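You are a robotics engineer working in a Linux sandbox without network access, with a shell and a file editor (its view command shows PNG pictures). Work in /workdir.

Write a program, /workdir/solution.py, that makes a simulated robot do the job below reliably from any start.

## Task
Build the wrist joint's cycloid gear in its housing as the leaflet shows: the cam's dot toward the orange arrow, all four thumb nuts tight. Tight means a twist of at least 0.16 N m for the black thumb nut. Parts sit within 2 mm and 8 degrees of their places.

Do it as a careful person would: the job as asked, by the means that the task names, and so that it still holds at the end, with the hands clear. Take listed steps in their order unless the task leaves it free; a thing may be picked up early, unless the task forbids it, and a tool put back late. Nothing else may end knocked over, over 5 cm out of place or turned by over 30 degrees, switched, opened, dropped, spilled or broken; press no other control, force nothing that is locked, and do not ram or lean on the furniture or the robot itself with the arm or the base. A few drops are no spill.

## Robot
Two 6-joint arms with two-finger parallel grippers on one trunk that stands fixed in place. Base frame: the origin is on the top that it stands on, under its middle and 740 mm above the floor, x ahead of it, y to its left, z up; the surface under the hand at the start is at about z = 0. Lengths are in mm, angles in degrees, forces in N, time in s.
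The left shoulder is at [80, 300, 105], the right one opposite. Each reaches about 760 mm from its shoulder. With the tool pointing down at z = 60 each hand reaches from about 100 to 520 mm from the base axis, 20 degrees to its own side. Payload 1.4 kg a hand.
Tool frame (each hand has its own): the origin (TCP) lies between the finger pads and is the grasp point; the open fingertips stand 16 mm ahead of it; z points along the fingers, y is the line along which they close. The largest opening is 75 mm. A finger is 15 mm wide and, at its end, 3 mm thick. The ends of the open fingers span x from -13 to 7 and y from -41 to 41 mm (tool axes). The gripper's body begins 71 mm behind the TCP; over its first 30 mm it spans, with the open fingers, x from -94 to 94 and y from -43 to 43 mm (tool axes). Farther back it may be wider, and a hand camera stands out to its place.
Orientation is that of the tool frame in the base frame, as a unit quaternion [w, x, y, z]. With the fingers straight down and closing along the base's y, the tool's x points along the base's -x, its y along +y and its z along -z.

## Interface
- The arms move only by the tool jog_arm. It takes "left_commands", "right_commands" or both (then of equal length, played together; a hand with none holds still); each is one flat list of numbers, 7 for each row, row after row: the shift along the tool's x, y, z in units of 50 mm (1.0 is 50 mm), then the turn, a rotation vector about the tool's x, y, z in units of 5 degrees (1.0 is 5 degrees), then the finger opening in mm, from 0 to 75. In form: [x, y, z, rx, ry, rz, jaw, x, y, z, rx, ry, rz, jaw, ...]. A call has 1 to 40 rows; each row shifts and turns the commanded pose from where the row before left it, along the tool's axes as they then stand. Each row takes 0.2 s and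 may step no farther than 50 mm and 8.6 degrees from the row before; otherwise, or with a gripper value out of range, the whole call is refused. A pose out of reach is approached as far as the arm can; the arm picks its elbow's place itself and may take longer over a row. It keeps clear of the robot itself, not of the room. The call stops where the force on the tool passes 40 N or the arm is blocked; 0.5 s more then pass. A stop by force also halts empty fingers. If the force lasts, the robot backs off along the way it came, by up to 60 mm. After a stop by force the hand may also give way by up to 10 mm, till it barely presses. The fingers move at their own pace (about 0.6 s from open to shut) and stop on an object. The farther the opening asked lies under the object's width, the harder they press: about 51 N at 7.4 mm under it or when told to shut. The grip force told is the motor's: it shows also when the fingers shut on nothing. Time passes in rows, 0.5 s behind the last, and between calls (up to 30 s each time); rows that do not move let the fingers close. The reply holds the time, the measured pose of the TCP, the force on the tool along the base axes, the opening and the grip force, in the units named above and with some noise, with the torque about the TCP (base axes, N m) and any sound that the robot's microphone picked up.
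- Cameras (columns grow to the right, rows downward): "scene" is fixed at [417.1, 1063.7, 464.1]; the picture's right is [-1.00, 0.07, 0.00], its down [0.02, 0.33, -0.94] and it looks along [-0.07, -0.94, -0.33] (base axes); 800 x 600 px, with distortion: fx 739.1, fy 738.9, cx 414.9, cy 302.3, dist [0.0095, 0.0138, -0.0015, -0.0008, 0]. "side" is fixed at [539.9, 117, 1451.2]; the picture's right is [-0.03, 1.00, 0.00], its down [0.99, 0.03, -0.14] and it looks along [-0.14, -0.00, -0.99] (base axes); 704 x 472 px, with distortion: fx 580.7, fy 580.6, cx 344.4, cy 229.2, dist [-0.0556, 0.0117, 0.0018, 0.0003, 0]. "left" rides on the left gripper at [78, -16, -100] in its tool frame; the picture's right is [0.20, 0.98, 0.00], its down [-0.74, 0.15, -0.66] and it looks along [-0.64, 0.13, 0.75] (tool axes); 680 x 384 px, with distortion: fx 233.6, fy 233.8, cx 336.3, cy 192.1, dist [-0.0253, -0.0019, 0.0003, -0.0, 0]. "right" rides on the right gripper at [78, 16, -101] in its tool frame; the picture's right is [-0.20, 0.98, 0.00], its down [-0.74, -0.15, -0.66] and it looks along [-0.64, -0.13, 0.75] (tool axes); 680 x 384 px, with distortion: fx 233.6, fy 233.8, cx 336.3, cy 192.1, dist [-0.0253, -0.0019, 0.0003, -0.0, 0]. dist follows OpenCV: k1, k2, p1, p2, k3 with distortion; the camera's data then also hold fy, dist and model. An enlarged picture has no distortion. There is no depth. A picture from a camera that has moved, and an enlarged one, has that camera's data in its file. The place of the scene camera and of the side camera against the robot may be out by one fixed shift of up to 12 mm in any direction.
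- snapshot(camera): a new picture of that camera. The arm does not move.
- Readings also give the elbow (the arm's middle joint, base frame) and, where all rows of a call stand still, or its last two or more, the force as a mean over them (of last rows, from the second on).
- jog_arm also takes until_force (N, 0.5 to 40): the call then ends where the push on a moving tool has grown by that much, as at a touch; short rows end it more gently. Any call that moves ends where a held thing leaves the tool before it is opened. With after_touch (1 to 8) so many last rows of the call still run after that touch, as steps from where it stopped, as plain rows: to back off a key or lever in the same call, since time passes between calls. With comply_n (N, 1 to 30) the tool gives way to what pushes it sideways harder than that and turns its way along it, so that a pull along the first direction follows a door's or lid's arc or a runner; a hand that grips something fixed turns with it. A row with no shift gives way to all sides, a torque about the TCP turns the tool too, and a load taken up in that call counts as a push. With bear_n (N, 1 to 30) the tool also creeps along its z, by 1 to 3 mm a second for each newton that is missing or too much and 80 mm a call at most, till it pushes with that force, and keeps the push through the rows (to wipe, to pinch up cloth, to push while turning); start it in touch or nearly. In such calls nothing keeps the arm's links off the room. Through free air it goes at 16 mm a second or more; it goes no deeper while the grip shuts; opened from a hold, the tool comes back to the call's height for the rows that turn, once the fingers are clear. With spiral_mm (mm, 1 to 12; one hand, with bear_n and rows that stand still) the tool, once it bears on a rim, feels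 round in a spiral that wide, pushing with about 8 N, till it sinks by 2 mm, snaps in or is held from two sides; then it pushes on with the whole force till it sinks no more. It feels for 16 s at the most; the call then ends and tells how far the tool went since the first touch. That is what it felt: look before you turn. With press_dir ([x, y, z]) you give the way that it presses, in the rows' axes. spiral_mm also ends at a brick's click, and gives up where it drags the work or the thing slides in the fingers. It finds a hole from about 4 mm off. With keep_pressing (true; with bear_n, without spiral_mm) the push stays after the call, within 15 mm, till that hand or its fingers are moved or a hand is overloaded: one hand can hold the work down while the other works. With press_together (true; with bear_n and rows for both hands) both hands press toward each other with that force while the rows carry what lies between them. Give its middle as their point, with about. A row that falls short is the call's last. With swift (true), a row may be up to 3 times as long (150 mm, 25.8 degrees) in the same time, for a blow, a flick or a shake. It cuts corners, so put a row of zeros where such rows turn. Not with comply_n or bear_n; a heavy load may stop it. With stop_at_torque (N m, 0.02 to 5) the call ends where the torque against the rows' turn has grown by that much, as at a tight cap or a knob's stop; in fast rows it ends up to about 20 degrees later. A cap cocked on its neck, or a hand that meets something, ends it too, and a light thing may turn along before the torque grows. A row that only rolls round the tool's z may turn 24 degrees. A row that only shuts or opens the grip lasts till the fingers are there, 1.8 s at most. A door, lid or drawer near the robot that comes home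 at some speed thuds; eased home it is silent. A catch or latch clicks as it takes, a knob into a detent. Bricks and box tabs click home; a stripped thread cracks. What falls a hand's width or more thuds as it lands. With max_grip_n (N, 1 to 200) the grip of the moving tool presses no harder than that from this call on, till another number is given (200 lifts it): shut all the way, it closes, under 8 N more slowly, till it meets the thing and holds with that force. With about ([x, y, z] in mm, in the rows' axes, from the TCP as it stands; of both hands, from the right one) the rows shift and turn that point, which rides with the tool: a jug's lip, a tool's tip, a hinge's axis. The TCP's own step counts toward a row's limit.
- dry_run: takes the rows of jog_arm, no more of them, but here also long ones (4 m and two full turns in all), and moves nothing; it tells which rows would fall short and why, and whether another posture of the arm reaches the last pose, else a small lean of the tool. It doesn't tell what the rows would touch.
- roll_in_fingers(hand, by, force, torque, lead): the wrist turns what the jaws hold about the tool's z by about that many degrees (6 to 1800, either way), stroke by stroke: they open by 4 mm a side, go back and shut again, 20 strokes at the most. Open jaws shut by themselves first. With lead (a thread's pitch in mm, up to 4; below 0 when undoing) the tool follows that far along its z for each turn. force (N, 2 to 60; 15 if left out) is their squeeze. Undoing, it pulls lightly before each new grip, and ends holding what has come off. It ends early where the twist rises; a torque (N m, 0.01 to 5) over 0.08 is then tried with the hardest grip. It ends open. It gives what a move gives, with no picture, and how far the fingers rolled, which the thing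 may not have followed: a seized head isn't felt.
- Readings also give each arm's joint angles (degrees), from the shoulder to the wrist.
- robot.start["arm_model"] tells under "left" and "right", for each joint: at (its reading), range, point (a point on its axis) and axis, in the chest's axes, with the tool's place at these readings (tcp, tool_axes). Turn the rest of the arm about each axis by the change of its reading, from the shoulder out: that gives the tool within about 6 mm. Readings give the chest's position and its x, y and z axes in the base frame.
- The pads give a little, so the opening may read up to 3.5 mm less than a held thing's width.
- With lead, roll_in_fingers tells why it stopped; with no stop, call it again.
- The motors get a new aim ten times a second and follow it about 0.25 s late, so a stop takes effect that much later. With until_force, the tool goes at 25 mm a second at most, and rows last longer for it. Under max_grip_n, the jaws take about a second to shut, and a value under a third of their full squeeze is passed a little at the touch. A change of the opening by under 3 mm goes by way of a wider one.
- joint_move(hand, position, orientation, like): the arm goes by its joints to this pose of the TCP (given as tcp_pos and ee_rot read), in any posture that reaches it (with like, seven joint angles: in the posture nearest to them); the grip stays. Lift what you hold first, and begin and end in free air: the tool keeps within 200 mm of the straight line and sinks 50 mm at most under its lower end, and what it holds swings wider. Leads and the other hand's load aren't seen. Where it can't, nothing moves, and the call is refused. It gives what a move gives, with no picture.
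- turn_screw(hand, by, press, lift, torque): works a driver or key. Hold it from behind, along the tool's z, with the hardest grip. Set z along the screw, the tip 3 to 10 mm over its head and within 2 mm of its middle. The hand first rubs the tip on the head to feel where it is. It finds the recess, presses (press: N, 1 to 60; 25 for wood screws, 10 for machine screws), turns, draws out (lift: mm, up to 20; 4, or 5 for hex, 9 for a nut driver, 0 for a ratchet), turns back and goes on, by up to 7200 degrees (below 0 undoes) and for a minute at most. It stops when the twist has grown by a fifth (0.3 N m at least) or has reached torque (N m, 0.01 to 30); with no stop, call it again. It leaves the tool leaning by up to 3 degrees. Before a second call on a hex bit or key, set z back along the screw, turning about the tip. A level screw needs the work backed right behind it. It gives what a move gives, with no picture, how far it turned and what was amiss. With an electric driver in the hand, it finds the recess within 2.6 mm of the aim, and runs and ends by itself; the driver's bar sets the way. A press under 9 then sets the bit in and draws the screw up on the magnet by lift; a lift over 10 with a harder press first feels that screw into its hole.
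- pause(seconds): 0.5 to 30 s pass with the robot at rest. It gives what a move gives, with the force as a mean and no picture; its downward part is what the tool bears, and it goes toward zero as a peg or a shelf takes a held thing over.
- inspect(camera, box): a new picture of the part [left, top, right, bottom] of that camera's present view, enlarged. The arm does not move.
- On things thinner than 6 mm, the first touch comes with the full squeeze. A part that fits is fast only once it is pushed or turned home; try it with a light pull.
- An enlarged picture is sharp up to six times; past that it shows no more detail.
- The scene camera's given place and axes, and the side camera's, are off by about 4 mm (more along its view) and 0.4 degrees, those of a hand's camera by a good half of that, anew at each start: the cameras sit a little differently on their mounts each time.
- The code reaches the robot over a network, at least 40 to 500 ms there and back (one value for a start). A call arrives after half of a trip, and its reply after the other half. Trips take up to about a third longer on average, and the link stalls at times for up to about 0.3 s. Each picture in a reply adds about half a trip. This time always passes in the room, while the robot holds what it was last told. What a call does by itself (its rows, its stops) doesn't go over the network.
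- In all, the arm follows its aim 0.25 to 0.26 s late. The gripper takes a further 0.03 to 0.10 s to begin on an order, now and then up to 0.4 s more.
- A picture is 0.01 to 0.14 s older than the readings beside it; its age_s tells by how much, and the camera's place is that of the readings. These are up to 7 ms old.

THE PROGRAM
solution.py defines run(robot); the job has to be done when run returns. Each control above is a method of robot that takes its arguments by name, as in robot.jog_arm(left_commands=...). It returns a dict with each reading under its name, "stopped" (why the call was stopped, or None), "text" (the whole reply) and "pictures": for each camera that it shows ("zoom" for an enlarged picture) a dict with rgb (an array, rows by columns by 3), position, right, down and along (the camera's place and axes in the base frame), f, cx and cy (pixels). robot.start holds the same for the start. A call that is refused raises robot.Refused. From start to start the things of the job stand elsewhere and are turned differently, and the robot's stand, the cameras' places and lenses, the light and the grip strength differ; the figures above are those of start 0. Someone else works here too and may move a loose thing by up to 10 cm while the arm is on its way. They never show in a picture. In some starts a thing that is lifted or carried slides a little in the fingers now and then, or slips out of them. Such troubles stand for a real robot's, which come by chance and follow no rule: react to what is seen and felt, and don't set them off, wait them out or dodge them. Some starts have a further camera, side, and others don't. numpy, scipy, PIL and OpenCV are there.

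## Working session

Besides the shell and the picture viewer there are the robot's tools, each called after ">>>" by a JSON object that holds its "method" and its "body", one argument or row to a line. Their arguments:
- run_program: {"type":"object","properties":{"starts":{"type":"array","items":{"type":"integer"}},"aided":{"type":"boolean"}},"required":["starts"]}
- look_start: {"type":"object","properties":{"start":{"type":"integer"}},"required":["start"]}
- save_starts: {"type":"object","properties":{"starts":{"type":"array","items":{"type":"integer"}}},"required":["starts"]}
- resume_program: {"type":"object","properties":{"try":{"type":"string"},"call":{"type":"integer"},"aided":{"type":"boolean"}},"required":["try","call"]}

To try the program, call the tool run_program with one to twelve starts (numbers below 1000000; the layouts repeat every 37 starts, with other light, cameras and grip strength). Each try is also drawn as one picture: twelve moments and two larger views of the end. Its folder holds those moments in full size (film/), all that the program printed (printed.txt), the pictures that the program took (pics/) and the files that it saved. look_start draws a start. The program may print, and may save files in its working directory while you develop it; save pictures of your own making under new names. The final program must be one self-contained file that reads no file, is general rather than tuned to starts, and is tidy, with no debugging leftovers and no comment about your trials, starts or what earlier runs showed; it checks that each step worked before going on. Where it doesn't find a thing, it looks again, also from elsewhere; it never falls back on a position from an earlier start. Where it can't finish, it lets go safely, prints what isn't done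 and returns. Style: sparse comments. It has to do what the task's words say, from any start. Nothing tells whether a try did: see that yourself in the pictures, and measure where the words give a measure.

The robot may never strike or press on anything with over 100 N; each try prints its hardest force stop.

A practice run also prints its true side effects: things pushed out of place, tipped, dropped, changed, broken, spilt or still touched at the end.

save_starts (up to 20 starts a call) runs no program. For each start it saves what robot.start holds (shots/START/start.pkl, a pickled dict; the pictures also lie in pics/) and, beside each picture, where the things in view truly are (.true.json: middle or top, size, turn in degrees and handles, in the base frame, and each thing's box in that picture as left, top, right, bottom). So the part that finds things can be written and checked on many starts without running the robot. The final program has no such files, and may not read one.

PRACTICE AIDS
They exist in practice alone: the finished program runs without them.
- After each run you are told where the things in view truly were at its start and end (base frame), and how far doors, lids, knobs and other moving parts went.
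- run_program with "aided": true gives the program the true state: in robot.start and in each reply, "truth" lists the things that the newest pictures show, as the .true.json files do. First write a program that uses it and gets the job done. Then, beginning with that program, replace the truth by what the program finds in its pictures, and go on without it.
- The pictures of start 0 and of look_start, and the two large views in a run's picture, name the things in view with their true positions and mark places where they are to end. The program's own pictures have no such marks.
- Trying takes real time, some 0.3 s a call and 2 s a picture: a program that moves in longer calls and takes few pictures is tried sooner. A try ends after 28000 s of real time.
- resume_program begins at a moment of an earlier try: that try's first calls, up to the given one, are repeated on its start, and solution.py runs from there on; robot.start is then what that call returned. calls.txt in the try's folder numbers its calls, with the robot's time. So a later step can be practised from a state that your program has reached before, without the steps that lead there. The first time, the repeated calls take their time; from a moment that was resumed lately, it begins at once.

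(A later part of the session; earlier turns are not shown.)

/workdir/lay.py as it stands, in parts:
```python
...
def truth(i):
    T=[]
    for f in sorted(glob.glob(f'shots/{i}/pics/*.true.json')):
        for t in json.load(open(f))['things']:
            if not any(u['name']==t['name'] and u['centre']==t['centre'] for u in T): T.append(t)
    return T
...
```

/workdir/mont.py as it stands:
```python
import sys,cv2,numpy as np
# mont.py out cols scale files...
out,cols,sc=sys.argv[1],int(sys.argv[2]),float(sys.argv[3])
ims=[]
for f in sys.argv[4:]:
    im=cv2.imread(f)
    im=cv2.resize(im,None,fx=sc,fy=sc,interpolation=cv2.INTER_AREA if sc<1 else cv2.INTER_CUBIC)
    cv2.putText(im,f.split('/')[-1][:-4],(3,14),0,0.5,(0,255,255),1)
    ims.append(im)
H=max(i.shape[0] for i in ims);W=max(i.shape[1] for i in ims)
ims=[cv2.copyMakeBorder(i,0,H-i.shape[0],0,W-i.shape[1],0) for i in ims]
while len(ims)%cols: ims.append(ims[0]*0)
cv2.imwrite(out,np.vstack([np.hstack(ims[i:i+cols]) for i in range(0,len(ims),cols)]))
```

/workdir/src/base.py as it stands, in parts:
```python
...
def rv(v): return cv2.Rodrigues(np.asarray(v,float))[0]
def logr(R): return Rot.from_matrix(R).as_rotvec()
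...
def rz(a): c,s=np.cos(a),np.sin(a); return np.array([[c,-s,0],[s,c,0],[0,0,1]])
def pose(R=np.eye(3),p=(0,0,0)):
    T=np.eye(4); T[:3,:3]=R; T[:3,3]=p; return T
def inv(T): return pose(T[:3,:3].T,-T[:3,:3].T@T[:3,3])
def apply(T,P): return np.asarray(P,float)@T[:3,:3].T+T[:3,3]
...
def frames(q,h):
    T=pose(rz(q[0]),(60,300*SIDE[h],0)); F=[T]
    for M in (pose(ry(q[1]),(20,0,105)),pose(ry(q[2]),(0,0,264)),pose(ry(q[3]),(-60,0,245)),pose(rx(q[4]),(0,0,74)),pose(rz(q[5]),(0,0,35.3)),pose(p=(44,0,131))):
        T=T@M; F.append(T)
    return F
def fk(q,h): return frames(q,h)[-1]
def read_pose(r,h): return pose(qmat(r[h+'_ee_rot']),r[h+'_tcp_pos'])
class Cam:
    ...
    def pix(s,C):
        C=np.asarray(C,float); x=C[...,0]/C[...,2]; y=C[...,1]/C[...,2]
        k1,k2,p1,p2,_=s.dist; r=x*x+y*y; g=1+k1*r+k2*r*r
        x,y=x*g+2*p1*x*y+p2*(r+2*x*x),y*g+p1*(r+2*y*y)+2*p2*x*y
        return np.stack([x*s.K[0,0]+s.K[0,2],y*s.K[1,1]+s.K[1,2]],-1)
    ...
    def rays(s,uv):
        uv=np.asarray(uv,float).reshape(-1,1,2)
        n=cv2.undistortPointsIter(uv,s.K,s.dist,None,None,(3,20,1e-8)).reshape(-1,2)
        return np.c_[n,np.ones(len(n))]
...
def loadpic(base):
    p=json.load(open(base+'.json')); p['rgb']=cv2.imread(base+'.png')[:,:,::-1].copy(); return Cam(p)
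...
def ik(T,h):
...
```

View /workdir/v/a.png

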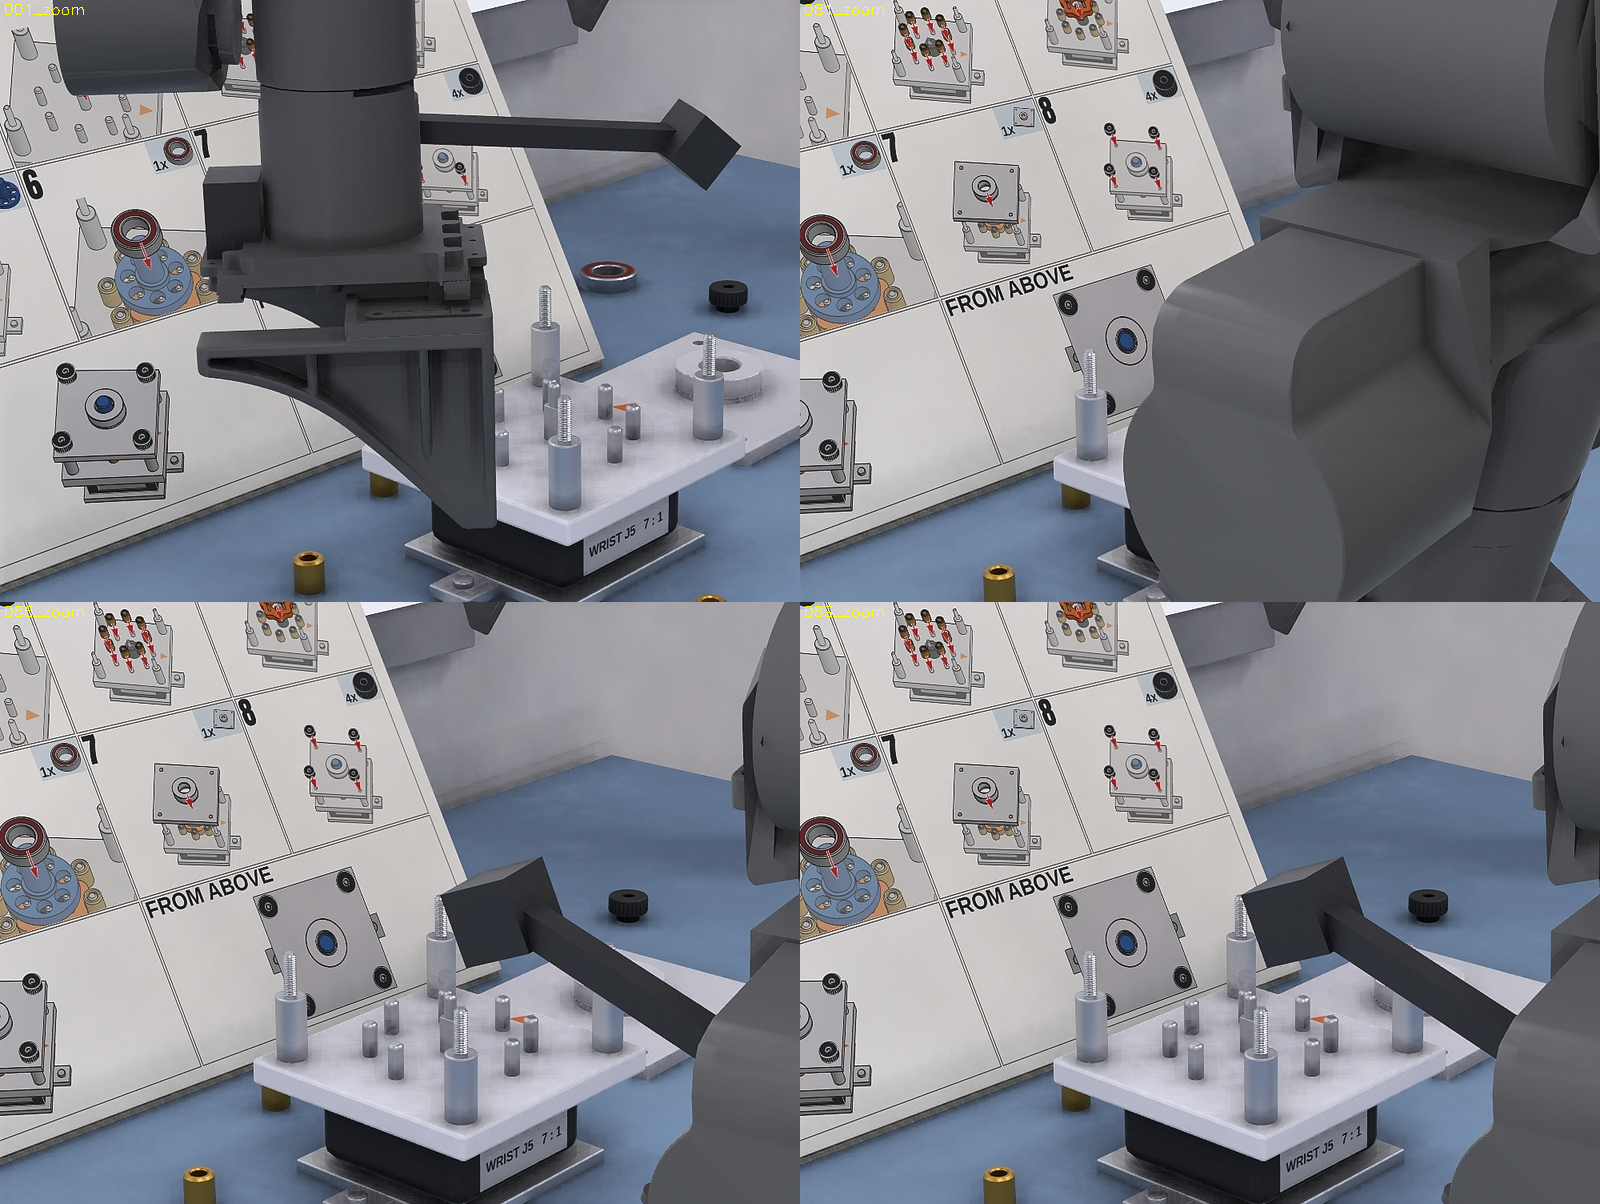

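View /workdir/v/b.png

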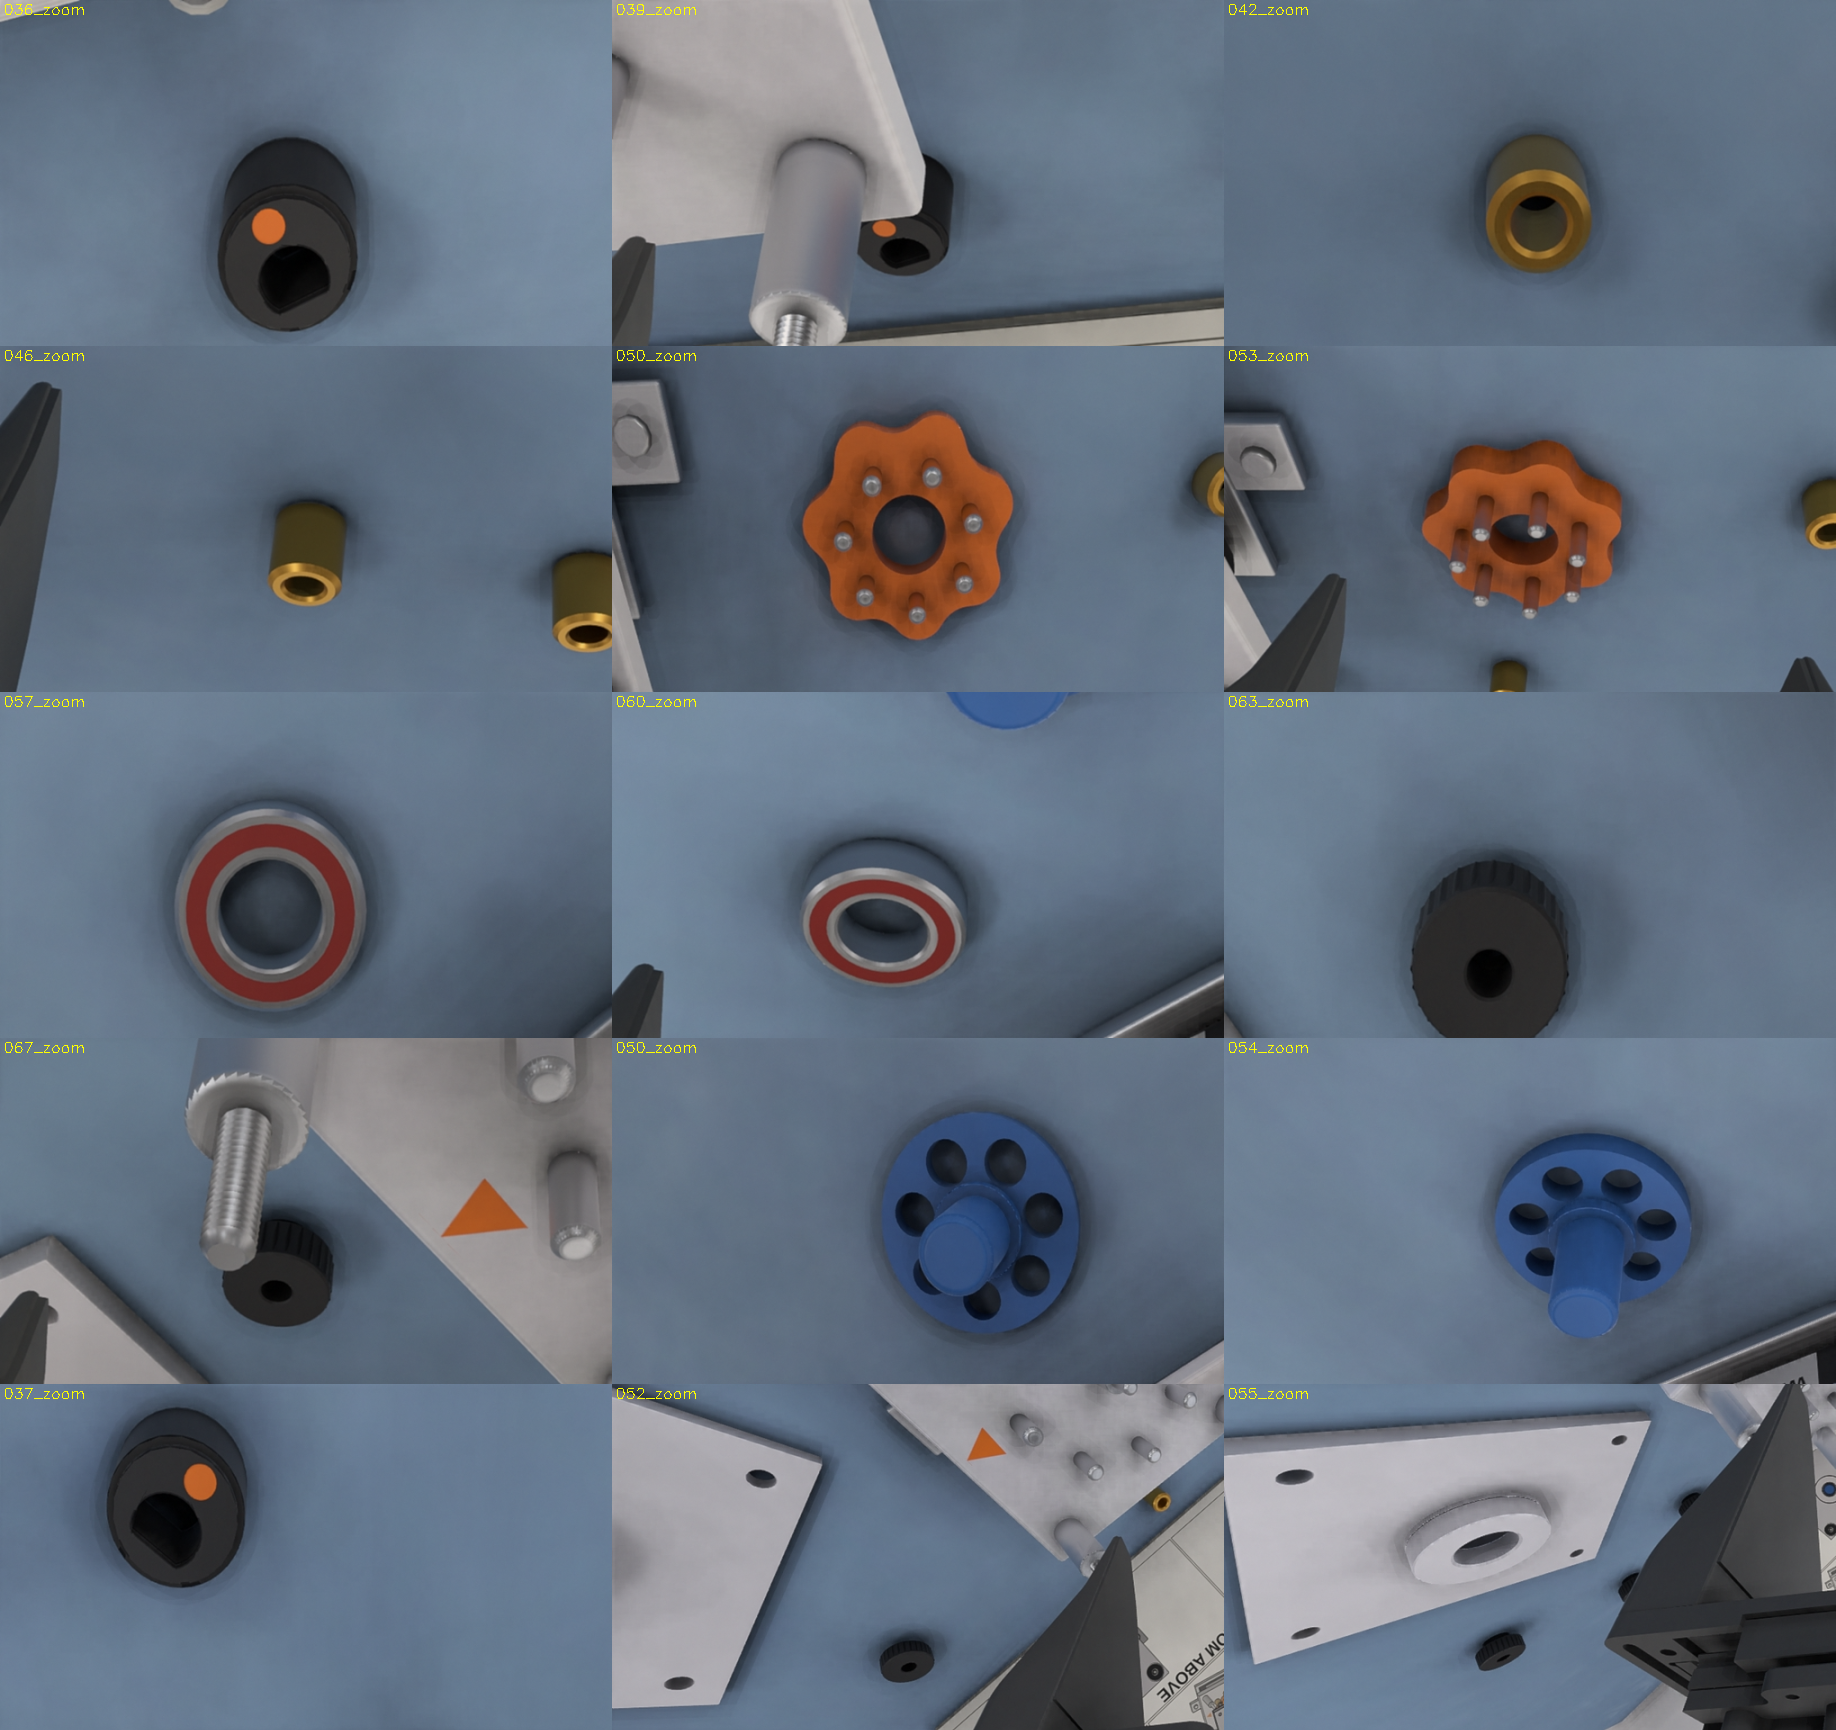

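```bash
cd /workdir
cat > geo1.py <<'E'
import sys; sys.path.insert(0,'src')
from base import *
import glob
np.set_printoptions(precision=2,suppress=True,linewidth=200)
def arc(c,r,z,n=24):
    a=(np.arange(n)+.5)*2*np.pi/n
    return np.c_[c[0]+r*np.cos(a),c[1]+r*np.sin(a),np.full(n,z)],np.c_[-np.sin(a),np.cos(a),0*a]
def seg(a,b,n):
    a,b=np.array(a,float),np.array(b,float); t=(np.arange(n)+.5)/n
    return a+t[:,None]*(b-a),np.tile((b-a)/np.linalg.norm(b-a),(n,1))
def sides(c,r,z0,z1,eye,n=6):
    d=eye[:2]-c; a=np.arctan2(d[1],d[0]); b=np.arccos(min(1,r/np.linalg.norm(d)))
    out=[]
    for s in (1,-1):
        p=np.array(c)+r*np.array([np.cos(a+s*b),np.sin(a+s*b)]); out.append(seg([*p,z0],[*p,z1],n))
    return out
def hidden(P,eye,cyls):
    d=eye-P; h=np.zeros(len(P),bool)
    for (cx,cy,r,z0,z1) in cyls:
        r-=.25
        with np.errstate(all='ignore'):
            t0=np.clip((z0+.1-P[:,2])/d[:,2],0,1); t1=np.clip((z1-.1-P[:,2])/d[:,2],0,1)
        o=P[:,:2]-[cx,cy]; t=np.clip(-(o*d[:,:2]).sum(1)/(d[:,:2]**2).sum(1),t0,t1)
        h|=(t1>t0)&(np.linalg.norm(o+t[:,None]*d[:,:2],axis=1)<r)
    return h
def search(img,uv,nrm,reach,step=.5):
    s=np.arange(-reach-1,reach+1.01,step)
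    t=np.c_[-nrm[:,1],nrm[:,0]]; prof=0
    for k in (-1.5,0,1.5):
        p=(uv+k*t)[:,None]+s[None,:,None]*nrm[:,None]
        prof=prof+cv2.remap(img,p[...,0].astype('f'),p[...,1].astype('f'),cv2.INTER_CUBIC,borderMode=cv2.BORDER_REPLICATE)/3
    g=np.linalg.norm(prof[:,2:]-prof[:,:-2],axis=2)/(2*step); s=s[1:-1]
    pk=np.zeros_like(g); pk[:,1:-1]=(g[:,1:-1]>=g[:,2:])&(g[:,1:-1]>g[:,:-2])
    i=np.clip((g*pk*np.exp(-.5*(s/(reach*.7))**2)).argmax(1),1,len(s)-2); k=np.arange(len(i))
    a,b,c=g[k,i-1],g[k,i],g[k,i+1]
    return s[i]+step*np.clip(.5*(a-c)/np.minimum(a-2*b+c,-1e-6),-1,1), b*pk[k,i]
G=dict(W=63.5,th=10,Rp=36.5,rp=3.5,hp=18,cp=1.2,Wp=51,rP=7.5,hP=30,rs=3,hs=52,a0=47.5,a1=59,aw=6,rd=4.75,hd=18,rq=2.75,hq=30,cs=.8)
def housing(g,eye):
    E=[];W=g['W']
    for k in range(4):
        R=rz(k*np.pi/2); z=-g['th'] if (R.T@eye)[0]>W else 0
        E.append(seg(R@[W,-W+4,z],R@[W,W-4,z],30))
    tri=[[g['a0'],-g['aw'],0],[g['a1'],0,0],[g['a0'],g['aw'],0]]
    for k in range(3): E.append(seg(tri[k],tri[(k+1)%3],6))
    C=[]
    for k in range(8):
        c=g['Rp']*np.array([np.cos(k*np.pi/4),np.sin(k*np.pi/4)]); C.append((*c,g['rp'],0,g['hp']-g['cp']))
        E+=[arc(c,g['rp'],0,12),arc(c,g['rp']-g['cp'],g['hp'],12)]+sides(c,g['rp'],1,g['hp']-3,eye,4)
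    for k in range(4):
        c=(rz(k*np.pi/2)@[g['Wp'],g['Wp'],0])[:2]; C+=[(*c,g['rP'],0,g['hP']),(*c,g['rs'],g['hP'],g['hs'])]
        E+=[arc(c,g['rP'],0,16),arc(c,g['rP'],g['hP'],16),arc(c,g['rs'],g['hP'],10),arc(c,g['rs']-g['cs'],g['hs'],12)]+sides(c,g['rP'],1,g['hP']-1,eye)+sides(c,g['rs'],g['hP']+1,g['hs']-2,eye)
    c=np.zeros(2); C+=[(0,0,g['rd'],0,g['hd']),(0,0,g['rq'],0,g['hq']-1)]
    for z in (0,g['hd']):
        P,t=arc(c,g['rd'],z,24); k=np.abs((np.arange(24)+.5)*15-180)>60; E.append((P[k],t[k]))
    E+=[arc(c,g['rq']-g['cp'],g['hq'],12)]+sides(c,g['rq'],g['hd']+1,g['hq']-2,eye)
    return np.vstack([e[0] for e in E]),np.vstack([e[1] for e in E]),C
def measure(cam,T,model,g,reach):
    eye=inv(T)[:3,3]; P,t,C=model(g,eye)
    uv=cam.pix(apply(T,P)); tt=cam.pix(apply(T,P+.1*t))-uv; tt/=np.linalg.norm(tt,axis=1)[:,None]+1e-12; n=np.c_[-tt[:,1],tt[:,0]]
    h,w=cam.rgb.shape[:2]
    if not hasattr(cam,'img'): cam.img=cv2.GaussianBlur(cam.rgb.astype('f'),(0,0),.7); cam.dark=cv2.dilate(cv2.morphologyEx((cam.img.max(2)<85).astype('u1'),cv2.MORPH_OPEN,np.ones((7,7))),np.ones((9,9))) if model is housing else np.zeros((h,w),'u1')
    ok=(uv[:,0]>3)&(uv[:,0]<w-4)&(uv[:,1]>3)&(uv[:,1]<h-4)&~hidden(P,eye,C)&(apply(T,P)[:,2]>10)
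    ok[ok]=cam.dark[uv[ok,1].astype(int),uv[ok,0].astype(int)]==0
    idx=np.nonzero(ok)[0]; d,s=search(cam.img,uv[idx],n[idx],reach); k=s>2
    idx=idx[k]; return idx,uv[idx]+d[k,None]*n[idx],n[idx],np.minimum(s[k]/10,1)
def resid(cam,T,model,g,m):
    P=model(g,inv(T)[:3,3])[0][m[0]]
    return ((cam.pix(apply(T,P))-m[1])*m[2]).sum(1)*m[3]
def upd(T,x): return T@pose(rv(x[:3]*D),x[3:6])
def fit(cam,T,model,g,reaches):
    for r in reaches:
        m=measure(cam,T,model,g,r)
        x=least_squares(lambda x:resid(cam,upd(T,x),model,g,m),np.zeros(6),loss='cauchy',f_scale=max(.4,r/6),max_nfev=10,diff_step=None).x; T=upd(T,x)
    return T,m
def draw(cam,T,model,g,sc=1):
    eye=inv(T)[:3,3]; P,t,C=model(g,eye); uv=cam.pix(apply(T,P[~hidden(P,eye,C)]))
    im=cv2.resize(cam.rgb[:,:,::-1],None,fx=sc,fy=sc,interpolation=cv2.INTER_CUBIC)
    for u in uv: cv2.circle(im,tuple(int(x) for x in np.clip(((u+.5)*sc-.5)*16,-1e6,1e6)),14,(0,0,255),-1,cv2.LINE_AA,4)
    return im
def silhouette_init(cam,T,g):
    # coarse 2D shift/rotation search with the arrow and the plate outline
    f=cam.rgb.astype('f'); o=((f[...,0]-f[...,2])>70)&(f[...,0]>1.5*f[...,1])
    n,l,st,ce=cv2.connectedComponentsWithStats(o.astype('u1'))
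    a=cam.pix(apply(T,[51,0,0])); 
    if n<2: return T
    k=1+np.argmin(np.linalg.norm(ce[1:]-a,axis=1))
    if np.linalg.norm(ce[k]-a)>40: return T
    u,v=cam.rays([a,ce[k]]); w=np.cross(u,v)/np.linalg.norm(u)/np.linalg.norm(v)
    return pose(rv(w))@T
if __name__=='__main__':
    Hh=pose(rz(-136*D),(354,123,48)); P='runs/004_start0/pics/'; ims=[]; V=[]
    for a,zs in (('002',('003','004')),('007',('008','009')),('011',('012','013')),('016',('017','019')),('022',('023','024'))):
        c=loadpic(P+a+'_left'); T=silhouette_init(c,inv(c.T)@Hh,G)
        T,m=fit(c,T,housing,G,(14,10,7,5,3,2))
        V.append([T,[c]+[loadpic(P+z+'_zoom') for z in zs]])
    g=dict(G); keys=[k for k in G if k!='Wp']
    for r in (6,5,4,3,3,2,2):
        M=[[measure(c,T,housing,g,r*(1.6 if j==2 else 1)) for j,c in enumerate(cs[1:],1)] for T,cs in V]
        def f(x):
            gg=dict(g); gg.update({k:g[k]+x[i] for i,k in enumerate(keys)})
            return np.concatenate([resid(c,upd(T,x[len(keys)+6*i:]),housing,gg,m) for i,(T,cs) in enumerate(V) for c,m in zip(cs[1:],M[i])])
        x=least_squares(f,np.zeros(len(keys)+6*len(V)),loss='cauchy',f_scale=max(.5,r/5),max_nfev=6).x
        g.update({k:g[k]+x[i] for i,k in enumerate(keys)})
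        for i,v in enumerate(V): v[0]=upd(v[0],x[len(keys)+6*i:])
    print({k:round(float(v),2) for k,v in g.items()})
    for T,cs in V:
        E=cs[0].T@T; print(E[:3,3],Rot.from_matrix(E[:3,:3]).as_euler('zyx',degrees=True))
    cv2.imwrite('v/a.png',np.vstack([np.hstack([draw(c,T,housing,g) for c in cs]) for T,cs in V[2:]]))
E
time python3 geo1.py
```

```text
{'W': 63.63, 'th': 12.76, 'Rp': 36.65, 'rp': 3.53, 'hp': 16.18, 'cp': 1.23, 'Wp': 51.0, 'rP': 7.04, 'hP': 30.03, 'rs': 2.94, 'hs': 50.65, 'a0': 48.0, 'a1': 60.14, 'aw': 6.12, 'rd': 4.8, 'hd': 17.53, 'rq': 2.81, 'hq': 28.33, 'cs': 0.96}
[352.2  119.05  53.06] [-135.51    3.22   -3.14]
[352.72 116.5   51.75] [-136.64    2.72   -2.83]
[350.82 118.49  49.9 ] [-136.3     3.04   -2.39]
[354.15 119.3   54.63] [-136.14    2.35   -3.31]
[349.01 119.79  49.02] [-135.92    3.17   -2.13]Traceback (most recent call last):
  File "/workdir/geo1.py", line 108, in <module>
    cv2.imwrite('v/a.png',np.vstack([np.hstack([draw(c,T,housing,g) for c in cs]) for T,cs in V[2:]]))
                                     ~~~~~~~~~^^^^^^^^^^^^^^^^^^^^^^^^^^^^^^^^^^^
    return _nx.concatenate(arrs, 1, dtype=dtype, casting=casting)
           ~~~~~~~~~~~~~~~^^^^^^^^^^^^^^^^^^^^^^^^^^^^^^^^^^^^^^^
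ValueError: all the input array dimensions except for the concatenation axis must match exactly, but along dimension 0, the array at index 0 has size 384 and the array at index 1 has size 385

real	1m17.295s
user	1m20.666s
sys	0m0.464s
```

View /workdir/v/a.png

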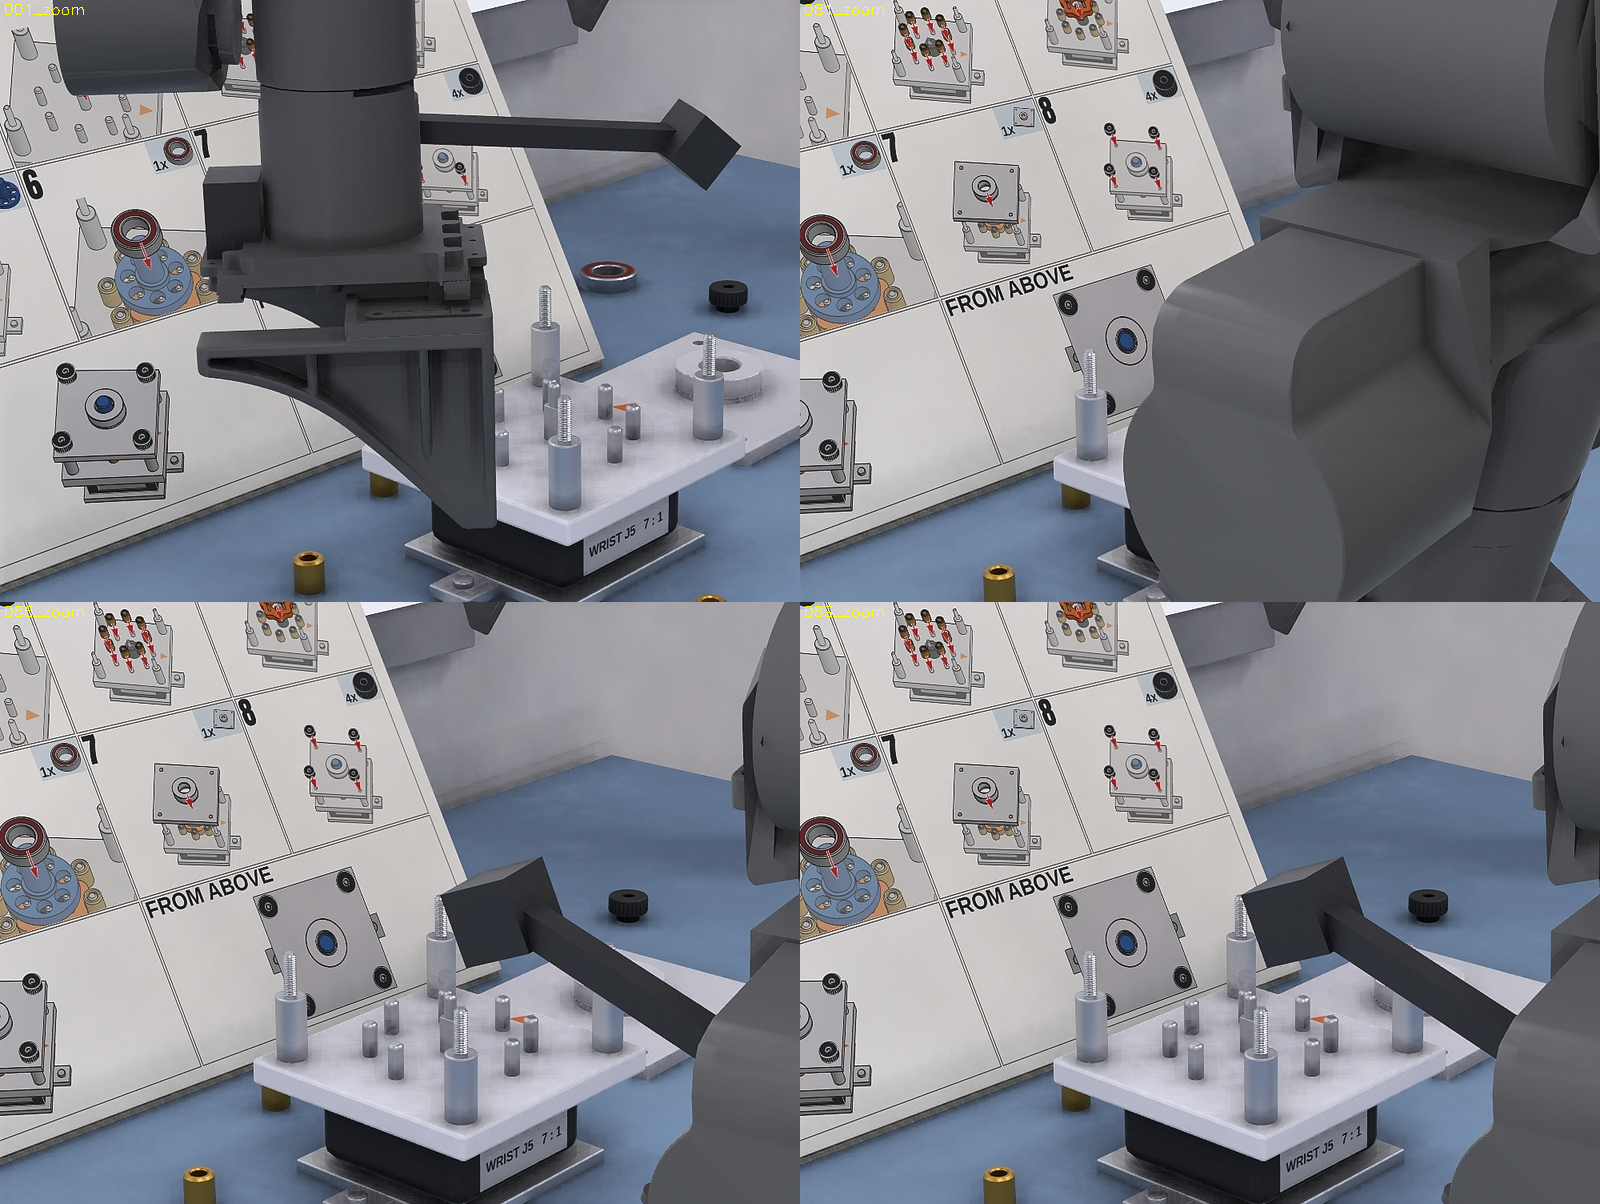

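```bash
cd /workdir; cat > geo2.py <<'E'
from geo1 import *
G.update(W=63,th=12,Rp=36.3,rp=3.5,hp=16,cp=1.2,Wp=50.5,rP=7,hP=29.75,rs=2.9,hs=50.15,a0=47.5,a1=59.5,aw=6,rd=4.75,hd=17.4,rq=2.8,hq=28,cs=.95)
def ffit(cam,T,model,g,reaches):
    for r in reaches:
        m=measure(cam,T,model,g,r); P=model(g,inv(T)[:3,3])[0][m[0]]
        for it in range(4):
            f=lambda x:((cam.pix(apply(upd(T,x),P))-m[1])*m[2]).sum(1)
            e=f(np.zeros(6)); J=np.array([(f(d*1e-3)-e)/1e-3 for d in np.eye(6)]).T
            w=m[3]**2/(1+(e/max(.3,r/6))**2)
            T=upd(T,-np.linalg.solve(J.T@(J*w[:,None])+1e-3*np.eye(6),J.T@(w*e)))
    return T,(np.abs(e)<.5).mean(),len(e)
if __name__=='__main__':
  out={}
  for st,h,H,yaw in ((0,'left',(352,119),-136),(1,'left',(316,84),-92),(7,'right',(367,-135),-45),(2,'right',(328,-210),-90)):
    R=f'runs/005_start{st}/'; log=pickle.load(open(R+'log.pkl','rb')); files=sorted(glob.glob(R+f'pics/*_{h}.png'))[1:]
    k=0; data=[]; prev=None; Hh=None
    for e in log:
        if e[0]=='jog': prev,last=(last if 'last' in dir() else None),e
        if e[0]=='snap' and k<14:
            c=loadpic(files[k][:-4]); k+=1
            cands=[Hh] if Hh is not None else [pose(rz((yaw+dy)*D),(H[0]+dx,H[1]+dyy,50)) for dy in (-6,0,6) for dx in (-8,0,8) for dyy in (-8,0,8)]
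            res=[ffit(c,silhouette_init(c,inv(c.T)@x,G),housing,G,(14,10,7,5,3,2,1.5)) for x in cands]
            T,q,n=max(res,key=lambda r:r[1]*r[2])
            E=c.T@T
            if Hh is None: Hh=E
            print(st,k,E[:3,3],Rot.from_matrix(E[:3,:3]).as_euler('xyz',degrees=True),round(q,2),n)
            data.append(dict(T=T,cam=c.T,r=last[2],cmd=last[1],q=q,n=n,file=files[k-1]))
    out[st]=(h,data)
  pickle.dump(out,open('calib.pkl','wb'))
E
time python3 geo2.py
```

```text
0 1 [350.99 117.87  53.88] [  -0.02   -4.2  -136.29] 0.73 587
0 2 [350.38 112.28  51.73] [  -0.13   -2.89 -137.97] 0.73 585
0 3 [346.97 108.67  50.69] [  -0.49   -3.27 -137.14] 0.78 576
0 4 [349.69 117.14  52.56] [  -0.22   -3.96 -136.43] 0.74 607
0 5 [349.33 119.79  52.27] [  -1.07   -3.14 -136.28] 0.73 595
0 6 [348.43 120.05  48.24] [  -1.45   -3.72 -136.33] 0.77 478
0 7 [353.04 114.97  58.49] [   1.26   -4.45 -135.27] 0.76 580
0 8 [354.35 113.66  58.17] [   1.57   -3.66 -136.66] 0.8 536
0 9 [353.16 117.12  55.39] [   1.02   -4.03 -136.48] 0.69 612
0 10 [351.77 116.61  54.62] [   0.43   -4.28 -136.59] 0.73 621
0 11 [350.63 117.05  53.85] [   0.04   -4.09 -136.42] 0.73 601
0 12 [351.87 118.64  54.1 ] [   0.1    -4.24 -136.37] 0.74 590
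0 13 [350.96 117.24  53.58] [   0.08   -4.13 -136.43] 0.74 599
0 14 [349.34 109.34  49.99] [  -0.05   -3.61 -137.08] 0.67 499
1 1 [320.13  80.9   54.93] [  0.52  -1.55 -90.84] 0.69 621
1 2 [322.24  78.66  61.5 ] [  0.7   -1.29 -90.69] 0.73 606
1 3 [322.91  77.29  60.4 ] [  0.65  -1.43 -90.66] 0.74 567
1 4 [318.05  78.26  55.5 ] [  0.3   -1.38 -90.89] 0.66 550
1 5 [314.97  77.16  55.02] [  0.88  -1.24 -90.88] 0.7 579
1 6 [318.15  78.82  56.52] [  0.19  -1.43 -90.81] 0.76 442
1 7 [317.47  81.92  53.96] [  0.54  -1.5  -90.47] 0.73 506
1 8 [319.78  81.02  55.39] [  1.05  -1.74 -90.89] 0.75 483
1 9 [317.53  85.5   54.92] [  0.39  -1.84 -90.88] 0.67 633
1 10 [319.66  82.69  54.63] [  0.55  -1.67 -90.93] 0.73 610
1 11 [319.49  80.21  54.79] [  0.41  -1.35 -90.95] 0.66 624
1 12 [319.15  80.82  55.07] [  0.39  -1.44 -90.83] 0.66 596
1 13 [319.93  80.46  54.69] [  0.47  -1.44 -90.91] 0.67 616
1 14 [320.72  78.01  60.64] [  0.75  -1.28 -90.75] 0.65 472
7 1 [ 376.45 -125.66   62.41] [  3.75  -0.9  -45.59] 0.72 584
7 2 [ 377.19 -126.79   75.65] [  4.3   -0.54 -45.65] 0.75 552
7 3 [ 381.41 -125.49   75.58] [  3.71  -0.78 -45.79] 0.76 590
7 4 [ 376.49 -126.4    63.59] [  3.62  -0.59 -45.7 ] 0.7 574
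7 5 [ 376.96 -126.46   63.59] [  4.06  -0.62 -45.62] 0.71 573
7 6 [ 376.59 -130.19   65.66] [  3.53  -1.33 -45.58] 0.8 490
7 7 [ 371.52 -123.25   61.56] [  3.95  -0.15 -45.38] 0.8 461
7 8 [ 375.41 -123.68   66.25] [  4.37  -0.37 -45.75] 0.77 456
7 9 [ 377.68 -125.5    64.76] [  3.7   -0.99 -45.72] 0.71 587
7 10 [ 377.65 -126.44   62.91] [  3.95  -0.97 -45.71] 0.76 597
7 11 [ 376.77 -126.27   62.27] [  3.81  -0.83 -45.8 ] 0.71 583
7 12 [ 375.58 -127.21   62.61] [  3.76  -0.71 -45.7 ] 0.73 579
7 13 [ 376.64 -126.21   62.78] [  3.74  -0.78 -45.67] 0.73 590
7 14 [ 387.34 -124.31   56.9 ] [  4.76  -3.24 -50.89] 0.39 449
2 1 [ 312.76 -223.41   46.33] [ -5.41  -2.25 -88.05] 0.71 603
2 2 [ 317.31 -222.01   41.96] [ -1.6   -2.55 -88.7 ] 0.52 475
2 3 [ 310.2  -224.67   41.  ] [ -6.13  -0.78 -88.57] 0.42 488
2 4 [ 311.72 -223.75   45.61] [ -5.58  -1.93 -88.11] 0.69 629
2 5 [ 308.71 -223.74   44.68] [ -5.72  -1.   -88.13] 0.71 588
2 6 [ 312.88 -215.18   41.61] [ -5.25  -0.82 -88.34] 0.78 489
2 7 [ 316.75 -228.75   49.31] [ -5.6   -3.16 -87.77] 0.78 568
2 8 [ 316.48 -229.07   44.24] [ -5.31  -4.01 -88.3 ] 0.72 561
2 9 [ 313.15 -223.49   45.81] [ -4.77  -2.92 -88.18] 0.69 567
2 10 [ 312.78 -223.63   46.31] [ -5.45  -2.79 -88.24] 0.71 616
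2 11 [ 313.34 -224.29   46.52] [ -5.46  -2.25 -88.24] 0.73 599
2 12 [ 315.   -223.07   46.72] [ -5.47  -2.25 -88.22] 0.77 592
2 13 [ 312.76 -223.55   46.42] [ -5.48  -2.23 -88.08] 0.74 601
2 14 [ 301.66 -223.79   48.34] [ -4.78  -4.11 -87.74] 0.42 352
real	0m24.750s
user	0m24.637s
sys	0m0.345s
```

```bash
cd /workdir; cat > geo3.py <<'E'
from geo1 import *
out=pickle.load(open('calib.pkl','rb'))
def torques(q,h):
    F=frames(q,h); ms=[(1.5,F[1],(0,0,130)),(1.0,F[2],(-50,0,130)),(.45,F[3],(30,0,50)),(.4,F[4],(0,0,10)),(.6,F[5],(5,0,40))]
    ax=[(0,2),(1,1),(2,1),(3,1),(4,0),(5,2)]; t=np.zeros(6)
    for j,(f,a) in enumerate(ax):
        for k,(m,T,c) in enumerate(ms):
            if k+1>=j: t[j]+=np.cross(apply(T,c)-F[f][:3,3],[0,0,-9.81*m])@F[f][:3,a]/1000
    return t
for st,(h,data) in out.items():
    data=[d for d in data if d['q']>.6]
    for d in data:
        Tr=read_pose(d['r'],h); d['mount']=inv(Tr)@d['cam']
    M=data[0]['mount'].copy(); M[:3,3]=np.mean([d['mount'][:3,3] for d in data],0); M[:3,:3]=Rot.from_matrix([d['mount'][:3,:3] for d in data]).mean().as_matrix()
    for d in data:
        d['qq']=ik(d['cam']@inv(M),h); d['tau']=torques(d['qq'],h); d['s']=np.sign(ik(d['cmd'],h)-d['qq'])
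    E=data[0]['cam']@data[0]['T']; yaw=np.arctan2(E[1,0],E[0,0])
    for name,sig in (('off',[5]*6+[1e-4]*6+[1e-4]*6),('off+flex',[5]*6+[1]*6+[1e-4]*6),('all',[5]*6+[1]*6+[1]*6)):
        sig=np.array([100,100,100,100]+[.3]*3+[3]*3+sig)
        def f(x,show=False):
            x=x*sig; H=pose(rz(yaw+x[3]*D),E[:3,3]+x[:3]); r=[]
            for d in data:
                q=d['qq']+(x[10:16]+x[16:22]*d['tau']+x[22:28]*d['s'])*D
                X=inv(H)@fk(q,h)@upd(M,x[4:10])@d['T']; r.append(np.r_[X[:3,3]/.3,logr(X[:3,:3])/D/.1])
            r=np.array(r)
            if show: return H,r*([.3]*3+[.1]*3)
            return np.r_[r.ravel(),x/sig]
        x=least_squares(f,np.zeros(28)).x; H,r=f(x,True); x=x*sig
        print(st,name,'rms',r.std(0),'H',H[:3,3],'cam',x[4:10],'\n     off',x[10:16],'flex',x[16:22],'bl',x[22:28])
    print('tau',data[0]['tau'])
E
time python3 geo3.py
```

```text
0 off rms [0.3  0.54 0.38 0.16 0.14 0.12] H [362.81 129.87  62.46] cam [-0.46  0.29  0.23  0.56  0.11 -2.7 ] 
     off [-0.25  0.3  -1.61  0.7  -3.93 -1.66] flex [ 0. -0.  0.  0. -0.  0.] bl [-0. -0.  0. -0.  0. -0.]
0 off+flex rms [0.28 0.45 0.38 0.16 0.13 0.12] H [363.77 129.46  60.47] cam [-0.42  0.28  0.23  0.57 -0.96 -1.27] 
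     off [-0.25  0.37 -2.83  0.6  -3.95 -1.69] flex [0.   0.   0.23 0.18 0.36 0.32] bl [-0. -0.  0. -0.  0. -0.]
0 all rms [0.26 0.36 0.33 0.14 0.11 0.09] H [363.2  129.95  62.42] cam [-0.41  0.3   0.24  0.6  -0.77 -1.47] 
     off [-0.26  0.2  -3.13  1.02 -3.97 -1.78] flex [0.   0.02 0.23 0.14 0.78 0.41] bl [-0.03 -0.   -0.   -0.06  0.06 -0.02]
tau [ 0.    6.76  4.97  0.08  0.   -0.  ]
1 off rms [0.63 0.47 0.34 0.17 0.09 0.18] H [310.41  90.05  68.35] cam [-0.29  0.    0.05 -1.25  0.1  -7.48] 
     off [-0.01  0.27 -2.22  3.53 -0.76 -0.26] flex [-0. -0.  0.  0. -0.  0.] bl [ 0. -0.  0. -0. -0. -0.]
1 off+flex rms [0.56 0.37 0.36 0.15 0.11 0.18] H [311.64  89.14  64.8 ] cam [-0.28 -0.01  0.04 -1.22 -0.9  -6.19] 
     off [-0.01  0.49 -2.84  3.03 -0.79 -0.32] flex [-0.   -0.01  0.17  0.32  0.04  0.28] bl [ 0. -0.  0. -0. -0. -0.]
1 all rms [0.47 0.36 0.32 0.15 0.12 0.15] H [311.44  89.27  65.13] cam [-0.31  0.    0.04 -1.21 -1.07 -6.07] 
     off [-0.01  0.44 -2.58  3.15 -0.78 -0.39] flex [ 0.   -0.    0.11  0.36 -0.18  0.35] bl [ 0.02 -0.03 -0.01 -0.02 -0.04 -0.09]
tau [ 0.    6.47  4.97  0.08 -0.    0.  ]
7 off rms [0.75 0.4  0.43 0.19 0.12 0.14] H [ 356.01 -137.91   68.57] cam [-0.32  0.08  0.05  0.72 -0.34  1.04] 
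     off [ 0.01 -0.08 -1.66  5.93  0.19 -0.63] flex [-0. -0.  0.  0. -0.  0.] bl [-0. -0.  0. -0.  0. -0.]
7 off+flex rms [0.61 0.26 0.33 0.14 0.13 0.14] H [ 356.81 -137.33   63.8 ] cam [-0.33  0.06  0.03  0.82 -1.35  2.41] 
     off [ 0.01 -0.21 -1.93  5.14  0.14 -0.77] flex [ 0.    0.03  0.18  0.57 -0.22  0.35] bl [-0. -0.  0. -0.  0. -0.]
7 all rms [0.41 0.33 0.33 0.14 0.13 0.12] H [ 357.2  -136.93   64.27] cam [-0.36  0.06  0.02  0.81 -1.15  2.36] 
     off [ 0.01 -0.02 -2.17  5.24  0.16 -0.81] flex [ 0.    0.02  0.2   0.5  -0.17  0.19] bl [-0.07 -0.   -0.   -0.01  0.05 -0.01]
tau [ 0.    6.93  4.96  0.08  0.   -0.  ]
2 off rms [0.49 0.26 0.39 0.1  0.14 0.15] H [ 338.83 -211.5    50.05] cam [-0.36  0.07  0.05  0.31 -0.16 -5.83] 
     off [-0.04 -0.33  0.81 -6.07 -0.22  1.41] flex [ 0.  0. -0.  0.  0.  0.] bl [-0.  0. -0.  0. -0. -0.]
2 off+flex rms [0.48 0.27 0.36 0.09 0.12 0.15] H [ 337.69 -212.01   48.51] cam [-0.33  0.07  0.05  0.28 -0.65 -5.18] 
     off [-0.04 -0.76  3.14 -6.25 -0.19  1.43] flex [-0.    0.02 -0.37  0.47  0.69  0.74] bl [-0.  0. -0.  0.  0. -0.]
2 all rms [0.44 0.27 0.38 0.09 0.1  0.14] H [ 337.95 -212.07   47.19] cam [-0.32  0.07  0.06  0.07 -0.76 -5.3 ] 
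     off [-0.04 -0.68  1.3  -6.54 -0.17  1.53] flex [-0.    0.03  0.04  0.3   0.58  0.7 ] bl [-0.05  0.06 -0.03 -0.01 -0.03 -0.03]
tau [ 0.    4.79  4.99  0.09  0.   -0.  ]
real	0m7.298s
user	0m7.404s
sys	0m0.076s
```

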